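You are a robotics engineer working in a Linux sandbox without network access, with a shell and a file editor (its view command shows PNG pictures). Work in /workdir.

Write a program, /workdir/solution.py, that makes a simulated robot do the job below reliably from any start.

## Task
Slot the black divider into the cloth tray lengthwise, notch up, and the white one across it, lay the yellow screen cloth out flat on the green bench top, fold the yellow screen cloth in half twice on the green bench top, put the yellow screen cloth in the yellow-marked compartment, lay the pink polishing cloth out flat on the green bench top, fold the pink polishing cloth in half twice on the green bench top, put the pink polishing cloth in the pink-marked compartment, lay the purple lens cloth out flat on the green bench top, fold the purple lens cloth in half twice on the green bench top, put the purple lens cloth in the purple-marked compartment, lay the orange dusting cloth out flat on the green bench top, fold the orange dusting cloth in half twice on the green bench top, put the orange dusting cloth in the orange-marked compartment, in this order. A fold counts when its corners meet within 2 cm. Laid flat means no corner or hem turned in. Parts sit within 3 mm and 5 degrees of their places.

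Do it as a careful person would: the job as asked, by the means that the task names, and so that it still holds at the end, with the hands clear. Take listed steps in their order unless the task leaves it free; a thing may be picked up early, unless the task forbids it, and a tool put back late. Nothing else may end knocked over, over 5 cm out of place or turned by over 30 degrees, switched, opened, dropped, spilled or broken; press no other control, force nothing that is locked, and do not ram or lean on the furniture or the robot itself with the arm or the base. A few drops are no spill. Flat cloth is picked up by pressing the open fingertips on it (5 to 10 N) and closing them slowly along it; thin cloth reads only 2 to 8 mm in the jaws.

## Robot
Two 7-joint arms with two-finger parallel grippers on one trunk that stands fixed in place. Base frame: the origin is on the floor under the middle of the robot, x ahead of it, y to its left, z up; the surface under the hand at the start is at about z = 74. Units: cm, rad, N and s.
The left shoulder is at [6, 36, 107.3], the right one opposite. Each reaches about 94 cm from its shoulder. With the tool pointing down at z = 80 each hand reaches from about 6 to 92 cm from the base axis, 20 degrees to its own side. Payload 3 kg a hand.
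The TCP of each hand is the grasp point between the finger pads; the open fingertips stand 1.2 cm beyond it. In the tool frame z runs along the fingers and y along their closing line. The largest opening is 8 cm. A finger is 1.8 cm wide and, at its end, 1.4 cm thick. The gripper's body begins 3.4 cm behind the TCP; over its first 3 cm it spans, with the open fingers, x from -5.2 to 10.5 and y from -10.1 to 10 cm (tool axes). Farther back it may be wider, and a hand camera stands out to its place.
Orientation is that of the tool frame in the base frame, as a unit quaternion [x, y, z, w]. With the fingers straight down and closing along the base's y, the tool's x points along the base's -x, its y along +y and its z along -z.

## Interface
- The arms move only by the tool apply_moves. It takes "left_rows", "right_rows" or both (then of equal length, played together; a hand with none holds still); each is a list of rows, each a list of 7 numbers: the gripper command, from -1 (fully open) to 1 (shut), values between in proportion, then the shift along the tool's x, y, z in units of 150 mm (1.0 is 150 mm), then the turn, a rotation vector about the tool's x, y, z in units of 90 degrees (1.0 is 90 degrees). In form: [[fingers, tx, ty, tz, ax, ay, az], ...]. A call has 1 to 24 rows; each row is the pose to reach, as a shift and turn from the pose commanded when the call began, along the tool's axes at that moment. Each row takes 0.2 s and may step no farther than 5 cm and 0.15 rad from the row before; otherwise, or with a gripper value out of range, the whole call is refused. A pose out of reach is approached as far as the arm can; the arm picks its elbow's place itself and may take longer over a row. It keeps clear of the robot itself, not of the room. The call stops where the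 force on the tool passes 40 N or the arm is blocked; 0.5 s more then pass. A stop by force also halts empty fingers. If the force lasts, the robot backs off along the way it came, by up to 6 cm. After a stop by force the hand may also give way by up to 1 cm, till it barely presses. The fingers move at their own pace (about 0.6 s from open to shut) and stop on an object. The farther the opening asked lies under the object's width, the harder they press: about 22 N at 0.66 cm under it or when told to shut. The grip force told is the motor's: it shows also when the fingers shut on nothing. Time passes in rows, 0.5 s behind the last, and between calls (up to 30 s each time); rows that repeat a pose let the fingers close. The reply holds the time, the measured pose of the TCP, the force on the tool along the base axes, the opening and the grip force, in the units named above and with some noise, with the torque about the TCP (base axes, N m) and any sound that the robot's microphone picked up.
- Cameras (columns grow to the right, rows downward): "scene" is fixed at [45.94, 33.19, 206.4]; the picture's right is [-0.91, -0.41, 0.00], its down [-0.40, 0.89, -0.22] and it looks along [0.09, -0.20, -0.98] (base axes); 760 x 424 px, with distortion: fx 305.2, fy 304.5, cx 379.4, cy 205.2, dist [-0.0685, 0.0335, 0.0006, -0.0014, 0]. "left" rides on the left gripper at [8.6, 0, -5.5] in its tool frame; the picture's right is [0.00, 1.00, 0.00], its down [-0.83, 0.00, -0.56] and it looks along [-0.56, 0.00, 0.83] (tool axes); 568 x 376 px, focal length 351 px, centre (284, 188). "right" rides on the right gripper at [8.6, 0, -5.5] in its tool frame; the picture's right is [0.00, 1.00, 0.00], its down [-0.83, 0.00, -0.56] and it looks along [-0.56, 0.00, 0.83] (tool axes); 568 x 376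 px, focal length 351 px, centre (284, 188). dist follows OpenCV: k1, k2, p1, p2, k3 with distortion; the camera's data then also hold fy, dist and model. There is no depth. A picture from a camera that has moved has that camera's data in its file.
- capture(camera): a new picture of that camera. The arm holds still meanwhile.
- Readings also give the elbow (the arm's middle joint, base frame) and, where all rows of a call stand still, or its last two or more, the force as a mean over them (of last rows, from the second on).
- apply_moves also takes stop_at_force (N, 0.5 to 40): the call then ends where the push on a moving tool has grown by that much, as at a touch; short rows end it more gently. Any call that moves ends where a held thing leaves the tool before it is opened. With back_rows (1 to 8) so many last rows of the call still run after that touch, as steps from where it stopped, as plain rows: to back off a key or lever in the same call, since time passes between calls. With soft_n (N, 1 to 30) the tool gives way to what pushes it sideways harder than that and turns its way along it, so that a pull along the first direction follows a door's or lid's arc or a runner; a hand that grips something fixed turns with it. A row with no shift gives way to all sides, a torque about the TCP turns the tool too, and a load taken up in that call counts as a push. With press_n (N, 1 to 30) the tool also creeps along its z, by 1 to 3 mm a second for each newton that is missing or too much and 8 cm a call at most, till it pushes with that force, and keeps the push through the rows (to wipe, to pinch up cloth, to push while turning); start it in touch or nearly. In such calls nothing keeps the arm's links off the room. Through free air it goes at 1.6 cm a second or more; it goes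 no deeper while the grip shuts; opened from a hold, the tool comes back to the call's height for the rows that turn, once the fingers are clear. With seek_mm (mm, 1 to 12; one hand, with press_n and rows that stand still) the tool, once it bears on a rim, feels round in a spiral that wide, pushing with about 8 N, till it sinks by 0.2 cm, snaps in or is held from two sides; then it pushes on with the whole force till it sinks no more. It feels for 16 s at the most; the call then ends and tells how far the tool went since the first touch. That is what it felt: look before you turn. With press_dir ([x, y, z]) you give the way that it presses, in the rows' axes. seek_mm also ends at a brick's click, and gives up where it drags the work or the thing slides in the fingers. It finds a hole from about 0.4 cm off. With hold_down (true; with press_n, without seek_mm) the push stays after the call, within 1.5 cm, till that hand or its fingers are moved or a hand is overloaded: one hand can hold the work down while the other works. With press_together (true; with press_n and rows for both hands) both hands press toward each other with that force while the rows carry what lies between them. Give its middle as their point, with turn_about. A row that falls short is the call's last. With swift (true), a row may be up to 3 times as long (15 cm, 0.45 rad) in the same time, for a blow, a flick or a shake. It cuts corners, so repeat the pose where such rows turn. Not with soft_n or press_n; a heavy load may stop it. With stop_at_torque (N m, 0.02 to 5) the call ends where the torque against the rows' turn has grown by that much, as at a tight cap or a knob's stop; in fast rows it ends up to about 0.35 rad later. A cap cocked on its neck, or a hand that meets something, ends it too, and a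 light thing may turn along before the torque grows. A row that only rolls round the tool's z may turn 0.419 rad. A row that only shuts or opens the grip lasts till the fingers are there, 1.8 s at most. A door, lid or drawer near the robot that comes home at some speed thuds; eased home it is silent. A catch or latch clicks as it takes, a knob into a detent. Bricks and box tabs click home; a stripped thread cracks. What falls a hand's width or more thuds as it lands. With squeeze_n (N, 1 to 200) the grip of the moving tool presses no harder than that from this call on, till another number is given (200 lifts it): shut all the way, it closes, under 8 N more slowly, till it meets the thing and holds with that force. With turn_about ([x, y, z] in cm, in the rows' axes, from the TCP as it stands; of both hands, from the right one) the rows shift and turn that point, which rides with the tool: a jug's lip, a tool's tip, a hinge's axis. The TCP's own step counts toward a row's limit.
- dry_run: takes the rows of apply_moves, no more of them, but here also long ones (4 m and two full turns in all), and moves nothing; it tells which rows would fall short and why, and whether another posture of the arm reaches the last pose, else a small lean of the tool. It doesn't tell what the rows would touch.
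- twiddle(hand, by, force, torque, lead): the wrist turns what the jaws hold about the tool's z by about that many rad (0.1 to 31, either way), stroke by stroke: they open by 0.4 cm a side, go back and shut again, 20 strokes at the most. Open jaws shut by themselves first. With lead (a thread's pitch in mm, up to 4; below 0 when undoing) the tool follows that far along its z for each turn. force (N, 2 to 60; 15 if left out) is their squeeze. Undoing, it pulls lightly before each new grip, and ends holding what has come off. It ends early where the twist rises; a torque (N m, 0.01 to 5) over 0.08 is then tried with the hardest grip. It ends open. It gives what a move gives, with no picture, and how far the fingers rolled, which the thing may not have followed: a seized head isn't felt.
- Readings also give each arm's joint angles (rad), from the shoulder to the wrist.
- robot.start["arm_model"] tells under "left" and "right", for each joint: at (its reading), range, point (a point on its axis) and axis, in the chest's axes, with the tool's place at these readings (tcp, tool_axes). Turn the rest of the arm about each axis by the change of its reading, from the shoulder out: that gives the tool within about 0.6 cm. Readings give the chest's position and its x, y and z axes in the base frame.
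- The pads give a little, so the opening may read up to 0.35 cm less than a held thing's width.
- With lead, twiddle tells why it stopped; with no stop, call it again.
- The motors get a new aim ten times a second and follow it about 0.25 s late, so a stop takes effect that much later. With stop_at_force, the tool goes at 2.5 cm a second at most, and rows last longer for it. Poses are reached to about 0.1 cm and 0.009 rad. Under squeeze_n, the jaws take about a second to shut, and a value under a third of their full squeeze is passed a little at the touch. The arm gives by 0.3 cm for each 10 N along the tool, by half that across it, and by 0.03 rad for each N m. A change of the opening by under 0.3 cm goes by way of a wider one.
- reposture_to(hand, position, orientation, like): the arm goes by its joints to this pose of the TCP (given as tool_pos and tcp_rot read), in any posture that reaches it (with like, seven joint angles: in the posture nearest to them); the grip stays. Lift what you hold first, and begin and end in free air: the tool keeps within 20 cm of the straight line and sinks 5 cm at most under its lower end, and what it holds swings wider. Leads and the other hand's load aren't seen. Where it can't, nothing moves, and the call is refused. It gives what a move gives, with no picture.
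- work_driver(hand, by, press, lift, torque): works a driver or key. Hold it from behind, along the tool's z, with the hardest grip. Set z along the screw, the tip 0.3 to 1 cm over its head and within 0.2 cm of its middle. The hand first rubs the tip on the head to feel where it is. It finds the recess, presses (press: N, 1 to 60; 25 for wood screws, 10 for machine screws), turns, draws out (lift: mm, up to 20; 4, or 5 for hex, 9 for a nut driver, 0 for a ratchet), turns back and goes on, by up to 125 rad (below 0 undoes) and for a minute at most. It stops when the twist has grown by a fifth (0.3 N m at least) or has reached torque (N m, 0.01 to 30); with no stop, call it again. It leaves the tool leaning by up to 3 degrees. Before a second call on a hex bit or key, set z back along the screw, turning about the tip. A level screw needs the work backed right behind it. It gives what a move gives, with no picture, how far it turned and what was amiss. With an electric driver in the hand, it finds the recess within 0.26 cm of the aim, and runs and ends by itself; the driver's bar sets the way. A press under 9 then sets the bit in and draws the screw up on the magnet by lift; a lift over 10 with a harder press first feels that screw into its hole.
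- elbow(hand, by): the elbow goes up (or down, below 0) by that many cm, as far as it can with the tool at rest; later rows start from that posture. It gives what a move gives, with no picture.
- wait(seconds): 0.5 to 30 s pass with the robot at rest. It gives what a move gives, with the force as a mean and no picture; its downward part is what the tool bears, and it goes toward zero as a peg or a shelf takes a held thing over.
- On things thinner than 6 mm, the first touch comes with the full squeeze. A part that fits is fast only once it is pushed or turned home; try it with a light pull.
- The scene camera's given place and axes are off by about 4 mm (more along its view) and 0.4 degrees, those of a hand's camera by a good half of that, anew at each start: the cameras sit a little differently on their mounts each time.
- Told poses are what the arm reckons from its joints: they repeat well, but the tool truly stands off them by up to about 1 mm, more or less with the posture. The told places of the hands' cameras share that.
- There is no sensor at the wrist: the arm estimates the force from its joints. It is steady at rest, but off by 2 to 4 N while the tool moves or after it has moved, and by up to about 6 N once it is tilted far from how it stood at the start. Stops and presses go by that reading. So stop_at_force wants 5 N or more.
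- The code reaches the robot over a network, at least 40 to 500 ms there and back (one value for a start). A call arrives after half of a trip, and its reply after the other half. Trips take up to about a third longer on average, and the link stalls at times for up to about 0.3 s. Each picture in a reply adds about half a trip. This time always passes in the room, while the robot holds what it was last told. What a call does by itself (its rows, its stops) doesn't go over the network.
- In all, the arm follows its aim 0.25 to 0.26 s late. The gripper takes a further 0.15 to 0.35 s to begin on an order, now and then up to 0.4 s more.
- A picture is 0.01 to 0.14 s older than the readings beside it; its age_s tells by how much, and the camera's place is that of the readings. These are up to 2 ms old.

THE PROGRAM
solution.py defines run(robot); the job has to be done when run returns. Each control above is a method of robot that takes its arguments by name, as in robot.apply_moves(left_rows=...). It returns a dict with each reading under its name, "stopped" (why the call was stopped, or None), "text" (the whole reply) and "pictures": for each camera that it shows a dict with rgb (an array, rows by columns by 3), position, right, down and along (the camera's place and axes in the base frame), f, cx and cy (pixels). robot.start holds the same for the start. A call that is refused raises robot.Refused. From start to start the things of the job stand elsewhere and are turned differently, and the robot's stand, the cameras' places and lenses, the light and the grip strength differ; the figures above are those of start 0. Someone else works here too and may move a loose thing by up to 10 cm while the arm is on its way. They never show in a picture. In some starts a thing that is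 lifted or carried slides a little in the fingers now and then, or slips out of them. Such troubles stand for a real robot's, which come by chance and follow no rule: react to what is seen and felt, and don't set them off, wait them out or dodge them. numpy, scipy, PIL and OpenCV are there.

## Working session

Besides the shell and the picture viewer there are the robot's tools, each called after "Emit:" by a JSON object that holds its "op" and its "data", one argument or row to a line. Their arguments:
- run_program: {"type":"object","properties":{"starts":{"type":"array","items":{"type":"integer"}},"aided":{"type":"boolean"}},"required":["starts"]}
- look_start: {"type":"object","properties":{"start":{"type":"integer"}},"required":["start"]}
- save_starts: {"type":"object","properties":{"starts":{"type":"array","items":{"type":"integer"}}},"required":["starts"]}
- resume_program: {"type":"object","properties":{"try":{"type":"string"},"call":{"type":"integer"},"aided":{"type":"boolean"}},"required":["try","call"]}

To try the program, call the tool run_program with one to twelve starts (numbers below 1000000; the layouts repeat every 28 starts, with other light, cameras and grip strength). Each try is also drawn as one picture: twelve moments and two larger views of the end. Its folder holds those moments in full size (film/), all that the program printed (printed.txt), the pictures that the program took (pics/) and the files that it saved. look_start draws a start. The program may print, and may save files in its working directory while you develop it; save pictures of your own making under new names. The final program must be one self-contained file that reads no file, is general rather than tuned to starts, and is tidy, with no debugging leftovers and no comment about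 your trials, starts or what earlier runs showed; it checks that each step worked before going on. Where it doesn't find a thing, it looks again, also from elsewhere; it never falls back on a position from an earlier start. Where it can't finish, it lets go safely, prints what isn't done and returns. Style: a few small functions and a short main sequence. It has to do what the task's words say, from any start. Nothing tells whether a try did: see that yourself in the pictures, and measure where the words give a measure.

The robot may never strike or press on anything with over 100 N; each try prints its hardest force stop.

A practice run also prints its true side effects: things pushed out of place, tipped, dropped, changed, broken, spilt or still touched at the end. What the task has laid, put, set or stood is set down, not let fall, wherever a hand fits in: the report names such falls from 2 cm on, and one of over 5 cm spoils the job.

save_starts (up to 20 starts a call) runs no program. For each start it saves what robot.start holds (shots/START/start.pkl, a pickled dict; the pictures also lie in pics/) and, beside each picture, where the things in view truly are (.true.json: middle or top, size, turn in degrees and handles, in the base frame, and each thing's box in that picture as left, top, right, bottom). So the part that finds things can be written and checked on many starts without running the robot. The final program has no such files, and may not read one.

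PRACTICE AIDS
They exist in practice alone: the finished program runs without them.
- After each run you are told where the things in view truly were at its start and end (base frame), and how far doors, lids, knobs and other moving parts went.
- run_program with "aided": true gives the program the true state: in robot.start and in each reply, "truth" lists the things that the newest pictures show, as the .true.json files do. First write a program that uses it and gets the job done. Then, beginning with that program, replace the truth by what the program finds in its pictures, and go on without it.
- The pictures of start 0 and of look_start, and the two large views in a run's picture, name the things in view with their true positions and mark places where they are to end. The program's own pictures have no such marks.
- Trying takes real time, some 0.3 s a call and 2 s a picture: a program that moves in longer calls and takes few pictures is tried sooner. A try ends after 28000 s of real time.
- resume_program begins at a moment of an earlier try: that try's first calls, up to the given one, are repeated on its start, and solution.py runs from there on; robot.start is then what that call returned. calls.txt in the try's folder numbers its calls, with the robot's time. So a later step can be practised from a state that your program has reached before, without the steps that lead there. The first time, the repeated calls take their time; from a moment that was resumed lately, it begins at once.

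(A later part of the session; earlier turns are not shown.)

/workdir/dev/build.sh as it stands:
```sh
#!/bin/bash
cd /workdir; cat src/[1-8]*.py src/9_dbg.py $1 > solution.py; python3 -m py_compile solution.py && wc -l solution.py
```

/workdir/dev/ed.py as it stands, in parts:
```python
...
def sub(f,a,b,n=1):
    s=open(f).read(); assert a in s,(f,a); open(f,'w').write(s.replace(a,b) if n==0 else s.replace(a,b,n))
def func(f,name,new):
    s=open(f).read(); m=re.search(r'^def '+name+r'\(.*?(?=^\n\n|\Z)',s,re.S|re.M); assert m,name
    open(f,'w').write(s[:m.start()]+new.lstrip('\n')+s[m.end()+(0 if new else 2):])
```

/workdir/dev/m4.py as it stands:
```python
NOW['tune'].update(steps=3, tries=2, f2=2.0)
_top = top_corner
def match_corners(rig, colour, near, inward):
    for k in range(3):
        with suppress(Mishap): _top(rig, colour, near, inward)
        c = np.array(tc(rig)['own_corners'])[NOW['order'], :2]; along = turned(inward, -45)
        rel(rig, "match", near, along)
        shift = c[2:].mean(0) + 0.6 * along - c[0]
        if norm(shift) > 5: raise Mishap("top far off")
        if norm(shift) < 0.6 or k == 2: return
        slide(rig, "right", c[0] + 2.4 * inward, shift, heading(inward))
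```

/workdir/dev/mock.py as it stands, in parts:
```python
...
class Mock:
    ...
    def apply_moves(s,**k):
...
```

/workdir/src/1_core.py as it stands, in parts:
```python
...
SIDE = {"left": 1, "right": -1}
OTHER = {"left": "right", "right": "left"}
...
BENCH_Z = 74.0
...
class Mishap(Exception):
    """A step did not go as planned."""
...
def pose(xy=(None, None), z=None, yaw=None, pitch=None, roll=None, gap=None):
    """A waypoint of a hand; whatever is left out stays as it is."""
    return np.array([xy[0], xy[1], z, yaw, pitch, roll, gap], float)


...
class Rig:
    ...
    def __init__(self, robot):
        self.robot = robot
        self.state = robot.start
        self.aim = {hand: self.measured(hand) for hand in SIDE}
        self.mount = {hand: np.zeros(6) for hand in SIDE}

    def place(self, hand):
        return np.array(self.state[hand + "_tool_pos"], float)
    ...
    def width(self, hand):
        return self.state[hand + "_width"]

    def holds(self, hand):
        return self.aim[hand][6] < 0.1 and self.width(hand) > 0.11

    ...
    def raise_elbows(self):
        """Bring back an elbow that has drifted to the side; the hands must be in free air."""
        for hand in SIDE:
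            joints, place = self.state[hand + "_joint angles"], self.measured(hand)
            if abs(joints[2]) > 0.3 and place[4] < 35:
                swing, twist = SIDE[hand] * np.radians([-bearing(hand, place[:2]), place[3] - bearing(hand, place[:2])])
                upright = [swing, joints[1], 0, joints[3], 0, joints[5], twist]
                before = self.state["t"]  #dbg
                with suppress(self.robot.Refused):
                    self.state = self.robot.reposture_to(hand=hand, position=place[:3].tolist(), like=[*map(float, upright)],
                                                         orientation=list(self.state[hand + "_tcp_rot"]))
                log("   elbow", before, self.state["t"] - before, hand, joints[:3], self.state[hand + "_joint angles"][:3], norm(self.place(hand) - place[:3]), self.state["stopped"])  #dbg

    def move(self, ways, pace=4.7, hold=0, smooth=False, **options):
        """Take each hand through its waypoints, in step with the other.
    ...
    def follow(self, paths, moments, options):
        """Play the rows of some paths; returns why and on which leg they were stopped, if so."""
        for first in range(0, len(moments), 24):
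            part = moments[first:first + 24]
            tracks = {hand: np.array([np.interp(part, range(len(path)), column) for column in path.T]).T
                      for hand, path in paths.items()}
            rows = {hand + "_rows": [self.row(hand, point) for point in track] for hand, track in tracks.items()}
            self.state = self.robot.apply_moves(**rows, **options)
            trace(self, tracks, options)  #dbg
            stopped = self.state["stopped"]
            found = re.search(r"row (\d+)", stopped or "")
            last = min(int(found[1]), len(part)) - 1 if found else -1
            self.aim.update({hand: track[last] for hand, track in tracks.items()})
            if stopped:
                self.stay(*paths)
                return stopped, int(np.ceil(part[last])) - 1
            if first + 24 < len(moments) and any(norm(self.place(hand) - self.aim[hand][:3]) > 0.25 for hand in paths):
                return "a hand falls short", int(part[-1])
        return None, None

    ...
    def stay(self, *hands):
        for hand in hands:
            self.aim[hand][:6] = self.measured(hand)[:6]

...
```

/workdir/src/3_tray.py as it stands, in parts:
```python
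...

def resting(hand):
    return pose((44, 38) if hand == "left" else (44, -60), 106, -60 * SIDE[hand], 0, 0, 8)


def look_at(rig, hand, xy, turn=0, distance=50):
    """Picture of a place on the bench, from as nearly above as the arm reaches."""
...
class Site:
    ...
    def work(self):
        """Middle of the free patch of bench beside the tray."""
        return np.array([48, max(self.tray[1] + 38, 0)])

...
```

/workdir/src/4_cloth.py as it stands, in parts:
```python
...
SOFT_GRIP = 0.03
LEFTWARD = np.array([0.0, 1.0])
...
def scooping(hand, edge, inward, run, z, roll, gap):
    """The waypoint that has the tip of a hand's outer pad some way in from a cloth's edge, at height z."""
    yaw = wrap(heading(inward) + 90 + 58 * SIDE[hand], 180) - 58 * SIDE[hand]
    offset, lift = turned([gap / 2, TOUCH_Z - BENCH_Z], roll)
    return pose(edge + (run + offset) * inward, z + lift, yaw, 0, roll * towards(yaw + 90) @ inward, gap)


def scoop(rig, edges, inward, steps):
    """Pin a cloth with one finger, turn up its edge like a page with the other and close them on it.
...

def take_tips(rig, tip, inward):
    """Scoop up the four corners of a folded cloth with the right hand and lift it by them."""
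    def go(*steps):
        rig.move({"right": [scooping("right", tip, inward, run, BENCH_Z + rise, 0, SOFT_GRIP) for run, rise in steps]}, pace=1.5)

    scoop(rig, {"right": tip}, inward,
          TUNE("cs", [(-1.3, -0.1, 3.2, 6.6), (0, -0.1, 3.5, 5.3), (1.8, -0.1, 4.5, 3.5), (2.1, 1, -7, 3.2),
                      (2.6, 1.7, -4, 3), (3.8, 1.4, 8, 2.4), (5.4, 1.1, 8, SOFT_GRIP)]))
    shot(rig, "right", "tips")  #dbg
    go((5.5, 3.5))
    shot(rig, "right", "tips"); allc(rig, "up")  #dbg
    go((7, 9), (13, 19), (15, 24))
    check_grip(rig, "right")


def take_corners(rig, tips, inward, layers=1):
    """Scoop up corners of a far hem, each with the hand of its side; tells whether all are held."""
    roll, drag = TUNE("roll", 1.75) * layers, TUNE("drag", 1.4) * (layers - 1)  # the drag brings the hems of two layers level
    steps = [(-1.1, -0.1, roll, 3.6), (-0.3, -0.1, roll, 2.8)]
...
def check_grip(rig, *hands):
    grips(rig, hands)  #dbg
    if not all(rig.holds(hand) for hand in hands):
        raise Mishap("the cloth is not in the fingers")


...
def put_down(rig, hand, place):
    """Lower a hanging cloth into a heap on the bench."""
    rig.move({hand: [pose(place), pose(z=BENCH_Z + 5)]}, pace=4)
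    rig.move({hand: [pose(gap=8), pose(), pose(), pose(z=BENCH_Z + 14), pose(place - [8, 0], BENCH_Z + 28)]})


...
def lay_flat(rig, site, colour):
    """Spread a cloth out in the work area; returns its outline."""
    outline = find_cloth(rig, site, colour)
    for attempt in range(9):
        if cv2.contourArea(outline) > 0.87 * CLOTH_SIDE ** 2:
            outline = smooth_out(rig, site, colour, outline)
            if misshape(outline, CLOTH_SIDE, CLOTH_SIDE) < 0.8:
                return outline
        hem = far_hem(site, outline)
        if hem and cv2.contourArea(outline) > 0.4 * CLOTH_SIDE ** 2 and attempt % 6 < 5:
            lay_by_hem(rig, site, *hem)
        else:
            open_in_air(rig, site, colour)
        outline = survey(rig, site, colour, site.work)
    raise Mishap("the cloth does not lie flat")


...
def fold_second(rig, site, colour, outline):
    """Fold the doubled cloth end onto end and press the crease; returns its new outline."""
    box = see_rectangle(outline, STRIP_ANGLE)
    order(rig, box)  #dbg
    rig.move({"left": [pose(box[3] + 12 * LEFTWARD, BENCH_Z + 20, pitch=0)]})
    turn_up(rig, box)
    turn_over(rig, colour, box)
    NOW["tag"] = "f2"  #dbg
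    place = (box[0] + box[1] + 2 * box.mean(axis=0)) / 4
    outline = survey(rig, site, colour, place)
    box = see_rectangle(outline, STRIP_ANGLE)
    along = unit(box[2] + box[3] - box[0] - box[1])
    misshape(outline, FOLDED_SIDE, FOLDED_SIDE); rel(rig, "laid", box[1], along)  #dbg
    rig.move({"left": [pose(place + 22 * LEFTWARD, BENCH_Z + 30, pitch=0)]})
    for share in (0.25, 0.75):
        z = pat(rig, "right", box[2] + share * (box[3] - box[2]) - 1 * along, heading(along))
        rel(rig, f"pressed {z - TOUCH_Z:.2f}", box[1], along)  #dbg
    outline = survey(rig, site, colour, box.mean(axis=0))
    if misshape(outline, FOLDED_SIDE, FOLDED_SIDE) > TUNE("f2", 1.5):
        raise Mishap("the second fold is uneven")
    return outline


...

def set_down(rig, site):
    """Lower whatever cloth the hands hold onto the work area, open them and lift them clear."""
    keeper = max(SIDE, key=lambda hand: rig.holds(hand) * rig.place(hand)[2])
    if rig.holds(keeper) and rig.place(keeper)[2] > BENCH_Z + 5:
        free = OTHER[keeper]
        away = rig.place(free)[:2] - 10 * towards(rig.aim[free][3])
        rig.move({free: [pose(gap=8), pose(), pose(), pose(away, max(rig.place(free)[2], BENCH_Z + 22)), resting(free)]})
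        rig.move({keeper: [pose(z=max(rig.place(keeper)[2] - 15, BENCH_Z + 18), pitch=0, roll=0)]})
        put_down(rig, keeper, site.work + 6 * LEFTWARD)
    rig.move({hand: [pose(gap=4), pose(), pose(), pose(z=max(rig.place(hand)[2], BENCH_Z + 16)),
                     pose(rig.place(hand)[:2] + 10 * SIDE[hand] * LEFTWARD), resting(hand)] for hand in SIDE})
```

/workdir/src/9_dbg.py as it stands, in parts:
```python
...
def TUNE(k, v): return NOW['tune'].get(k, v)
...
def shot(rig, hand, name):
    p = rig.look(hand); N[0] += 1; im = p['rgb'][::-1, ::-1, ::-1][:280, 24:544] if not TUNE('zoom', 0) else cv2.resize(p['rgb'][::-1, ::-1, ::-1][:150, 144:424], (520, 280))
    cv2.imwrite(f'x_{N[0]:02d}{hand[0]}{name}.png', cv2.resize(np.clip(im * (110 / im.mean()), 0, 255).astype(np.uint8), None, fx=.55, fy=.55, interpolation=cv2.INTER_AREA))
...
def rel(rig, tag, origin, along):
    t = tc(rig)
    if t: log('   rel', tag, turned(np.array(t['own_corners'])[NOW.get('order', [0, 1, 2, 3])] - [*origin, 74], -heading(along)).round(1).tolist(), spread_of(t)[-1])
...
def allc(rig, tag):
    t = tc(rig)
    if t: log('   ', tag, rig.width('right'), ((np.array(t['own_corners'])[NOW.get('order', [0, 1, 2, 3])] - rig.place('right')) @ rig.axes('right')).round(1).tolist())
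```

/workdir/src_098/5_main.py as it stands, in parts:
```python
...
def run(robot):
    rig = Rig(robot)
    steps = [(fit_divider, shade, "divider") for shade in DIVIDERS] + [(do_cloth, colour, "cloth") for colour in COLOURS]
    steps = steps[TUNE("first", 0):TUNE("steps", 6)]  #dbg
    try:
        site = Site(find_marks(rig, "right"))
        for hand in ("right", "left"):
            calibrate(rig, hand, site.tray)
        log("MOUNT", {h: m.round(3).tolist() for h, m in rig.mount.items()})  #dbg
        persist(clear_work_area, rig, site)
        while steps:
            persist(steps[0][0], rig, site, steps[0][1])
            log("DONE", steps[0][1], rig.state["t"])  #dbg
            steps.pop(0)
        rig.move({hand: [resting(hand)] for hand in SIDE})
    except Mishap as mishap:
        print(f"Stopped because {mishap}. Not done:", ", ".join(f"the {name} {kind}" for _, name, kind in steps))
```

View /workdir/view/a.png

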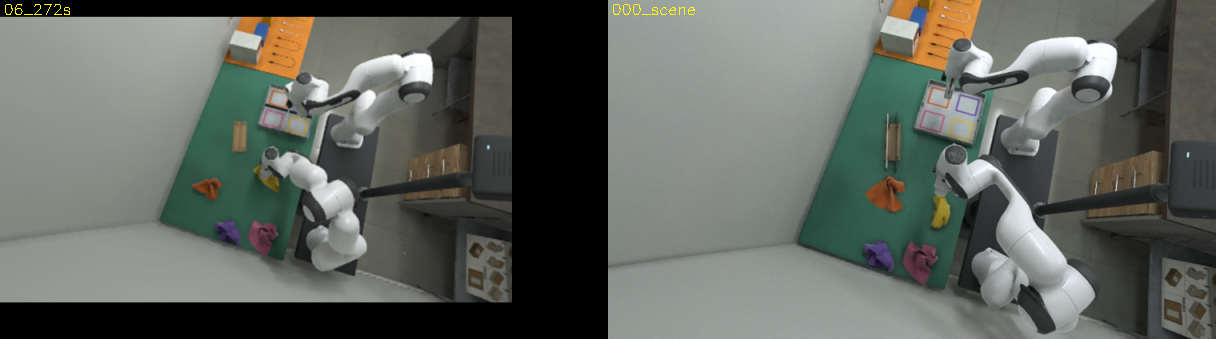

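```bash
cd /workdir
python3 - <<'E'
exec(open('dev/ed.py').read())
import re
sub(T,'''def resting(hand):
    return pose((44, 38) if hand == "left" else (44, -60), 106, -60 * SIDE[hand], 0, 0, 8)


''','')
sub(C,'''        self.mount = {hand: np.zeros(6) for hand in SIDE}
''','''        self.mount = {hand: np.zeros(6) for hand in SIDE}
        self.rest = {"left": pose((58, 26), 106, -60, 0, 0, 8), "right": pose((44, -60), 106, 60, 0, 0, 8)}
''')
for f in (T,L,M):
    s=open(f).read(); s=re.sub(r'resting\(((?:OTHER\[hand\])|[^()]*)\)',r'rig.rest[\1]',s); open(f,'w').write(s)
sub(C,'''        """Bring back an elbow that has drifted to the side; the hands must be in free air."""
        for hand in SIDE:
''','''        """Bring back an elbow that has drifted to the side; the hands must be in free air.

        The left elbow is kept leaning inward, away from the wall beside it.
        """
        for hand, lean, play in (("left", 0.17, 0.24), ("right", 0, 0.3)):
''')
sub(C,'abs(joints[2]) > 0.3','abs(joints[2] - lean) > play')
sub(C,'[swing, joints[1], 0, joints[3]','[swing - lean, joints[1], lean, joints[3]')
sub(M,'''        for hand in ("right", "left"):
            calib''','''        rig.rest["left"][1] += site.work[1]
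        for hand in ("right", "left"):
            calib''')
sub(L,'''rig.move({"left": [pose(box[3] + 12 * LEFTWARD, BENCH_Z + 20, pitch=0)]})''','''rig.move({"left": [rig.rest["left"]]})''')
sub(L,'''rig.move({"left": [pose(place + 22 * LEFTWARD, BENCH_Z + 30, pitch=0)]})''','''rig.move({"left": [rig.rest["left"]]})''')
func(L,'set_down','''def withdraw(rig, hand):
    """Open a hand and take it up, away from the other one and to its rest."""
    place = rig.place(hand)
    room = max(0, 18 - abs(place - rig.place(OTHER[hand]))[1])
    rig.move({hand: [pose(gap=max(rig.width(hand), 2.5)), pose(), pose(), pose(z=max(place[2], BENCH_Z + 6)),
                     pose(place[:2] + room * SIDE[hand] * LEFTWARD, max(place[2], BENCH_Z + 18)), rig.rest[hand]]})


def set_down(rig, site):
    """Lower whatever the hands hold onto the work area and take them to their rests."""
    for hand in sorted(SIDE, key=lambda hand: rig.holds(hand) * rig.place(hand)[2]):
        with suppress(Mishap):
            if rig.holds(hand) and not rig.holds(OTHER[hand]) and rig.place(hand)[2] > BENCH_Z + 5:
                rig.move({hand: [pose(z=BENCH_Z + 35, pitch=0, roll=0)]})
                put_down(rig, hand, site.work + 6 * LEFTWARD)
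            withdraw(rig, hand)
''')
sub(C,'''            self.state = self.robot.apply_moves(**rows, **options)
''','''            try:
                self.state = self.robot.apply_moves(**rows, **options)
            except self.robot.Refused as refusal:
                self.stay(*paths)
                raise Mishap(f"a move was refused: {refusal}") from None
''')
func(L,'take_tips','''def take_tips(rig, tip, inward):
    """Scoop up the four corners of a folded cloth with the right hand and lift it by them."""
    def go(*steps):
        rig.move({"right": [scooping("right", tip, inward, run, BENCH_Z + rise, 0, gap) for run, rise, gap in steps]}, pace=1.5)

    for _ in range(3):
        scoop(rig, {"right": tip}, inward,
              TUNE("cs", [(-1.3, -0.1, 3.2, 6.6), (0, -0.1, 3.5, 5.3), (1.8, -0.1, 4.5, 3.5), (2.1, 1, -7, 3.2),
                          (2.6, 1.7, -4, 3), (3.8, 1.4, 8, 2.4), (5.4, 1.1, 8, SOFT_GRIP)]))
        shot(rig, "right", "tips"); allc(rig, "tips")  #dbg
        if rig.width("right") > TUNE("four", 0.36):
            go((5.5, 3.5, SOFT_GRIP), (7, 9, SOFT_GRIP), (13, 19, SOFT_GRIP), (15, 24, SOFT_GRIP))
            allc(rig, "up")  #dbg
            return check_grip(rig, "right")
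        go((3.5, 1.3, SOFT_GRIP), (1, 1.3, 2.5), (1, 1.3, 2.5), (1, 1.3, 2.5), (-1.5, 1.3, 2.5), (-1.5, 5, 2.5))
        rel(rig, "put back", tip, inward)  #dbg
    raise Mishap("the four corners cannot be taken together")
''')
E
tail -5 src/4_cloth.py; cat dev/m1.py; echo "NOW['tune'].update(steps=3, tries=1, f1=1.3, f2=2)" > dev/m4.py; sed -i 's/for attempt in range(9):/for attempt in range(TUNE("lays", 9)):/' src/4_cloth.py; cat dev/mock.py | head -60
```

```text
                rig.move({hand: [pose(z=BENCH_Z + 35, pitch=0, roll=0)]})
                put_down(rig, hand, site.work + 6 * LEFTWARD)
            withdraw(rig, hand)


NOW['tune'].update(first=2, steps=3, tries=2, f2=2.0)
"""Kinematic stand-in: checks row limits, reach and Python errors of the motion routines."""
import sys,pickle,os; sys.path.insert(0,'/workdir/dev')
import kin, cam
from clear import clear
import numpy as np
from scipy.spatial.transform import Rotation as Rot
class Mock:
    class Refused(Exception): pass
    def __init__(s):
        s.start=pickle.load(open('/workdir/shots/0/start.pkl','rb')); s.s={k:v for k,v in s.start.items() if k!='pictures'}; s.s['text']=''; s.pics=[]
    def apply_moves(s,**k):
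        st=dict(s.s)
        for h in ('left','right'):
            rows=k.get(h+'_rows')
            if rows is None: continue
            assert 1<=len(rows)<=24; n=len(rows)
            p0=np.array(st[h+'_tool_pos']); R0=Rot.from_quat(st[h+'_tcp_rot']).as_matrix(); p,R=p0,R0; q=st[h+'_joint angles']; worst=0
            for r in rows:
                assert np.isfinite(r).all()
                p2=p0+R0@np.array(r[1:4])*15; R2=R0@Rot.from_rotvec(np.array(r[4:])*np.pi/2).as_matrix()
                assert np.linalg.norm(p2-p)<5 and Rot.from_matrix(R.T@R2).magnitude()<0.15,(p2-p,Rot.from_matrix(R.T@R2).magnitude())
                p,R=p2,R2; q,e=kin.ik(h,q,p,R); worst=max(worst,e)
            if worst>0.3: print('  short',h,round(worst,1),p,q,[f.function for f in __import__('inspect').stack()[4:6]])
            st[h+'_tool_pos']=p; st[h+'_tcp_rot']=Rot.from_matrix(R).as_quat(); st[h+'_joint angles']=q; st[h+'_width']=max(0.2,4*(1-rows[-1][0]))
        c=clear(st['left_joint angles'],st['right_joint angles']); Q=np.array([st['left_joint angles'],st['right_joint angles']])
        if c<18.5 or Q[:,3].max()>2.92 or Q[:,3].min()<.75 or abs(Q[:,2]).max()>1.3: print('  tight %.0f'%c,Q[:,:4].ravel(),st['left_tool_pos'].round(),st['right_tool_pos'].round(),[f.function for f in __import__('inspect').stack()[3:6]])
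        st['t']=round(st['t']+0.2*n+0.8,1); st['stopped']=None; s.s=st; return st
    def reposture_to(s,hand,position,orientation,like):
        st=dict(s.s); q,e=kin.ik(hand,like,np.array(position),Rot.from_quat(orientation).as_matrix(),100); st[hand+'_joint angles']=q; st['t']+=3; s.s=st; return st
    def capture(s,camera): return {'pictures':{camera:s.pics.pop(0) if s.pics else s.start['pictures'][camera]}}
os.chdir('/tmp'); exec(open('/workdir/solution.py').read())
```

```bash
cd /workdir && echo "NOW['tune'].update(steps=3, tries=1, f1=1.3, f2=2, lays=5)" > dev/m4.py; bash dev/build.sh dev/m4.py; python3 -m pyflakes solution.py 2>/dev/null | head; cp -r src src_108
```

```text
1289 solution.py
```

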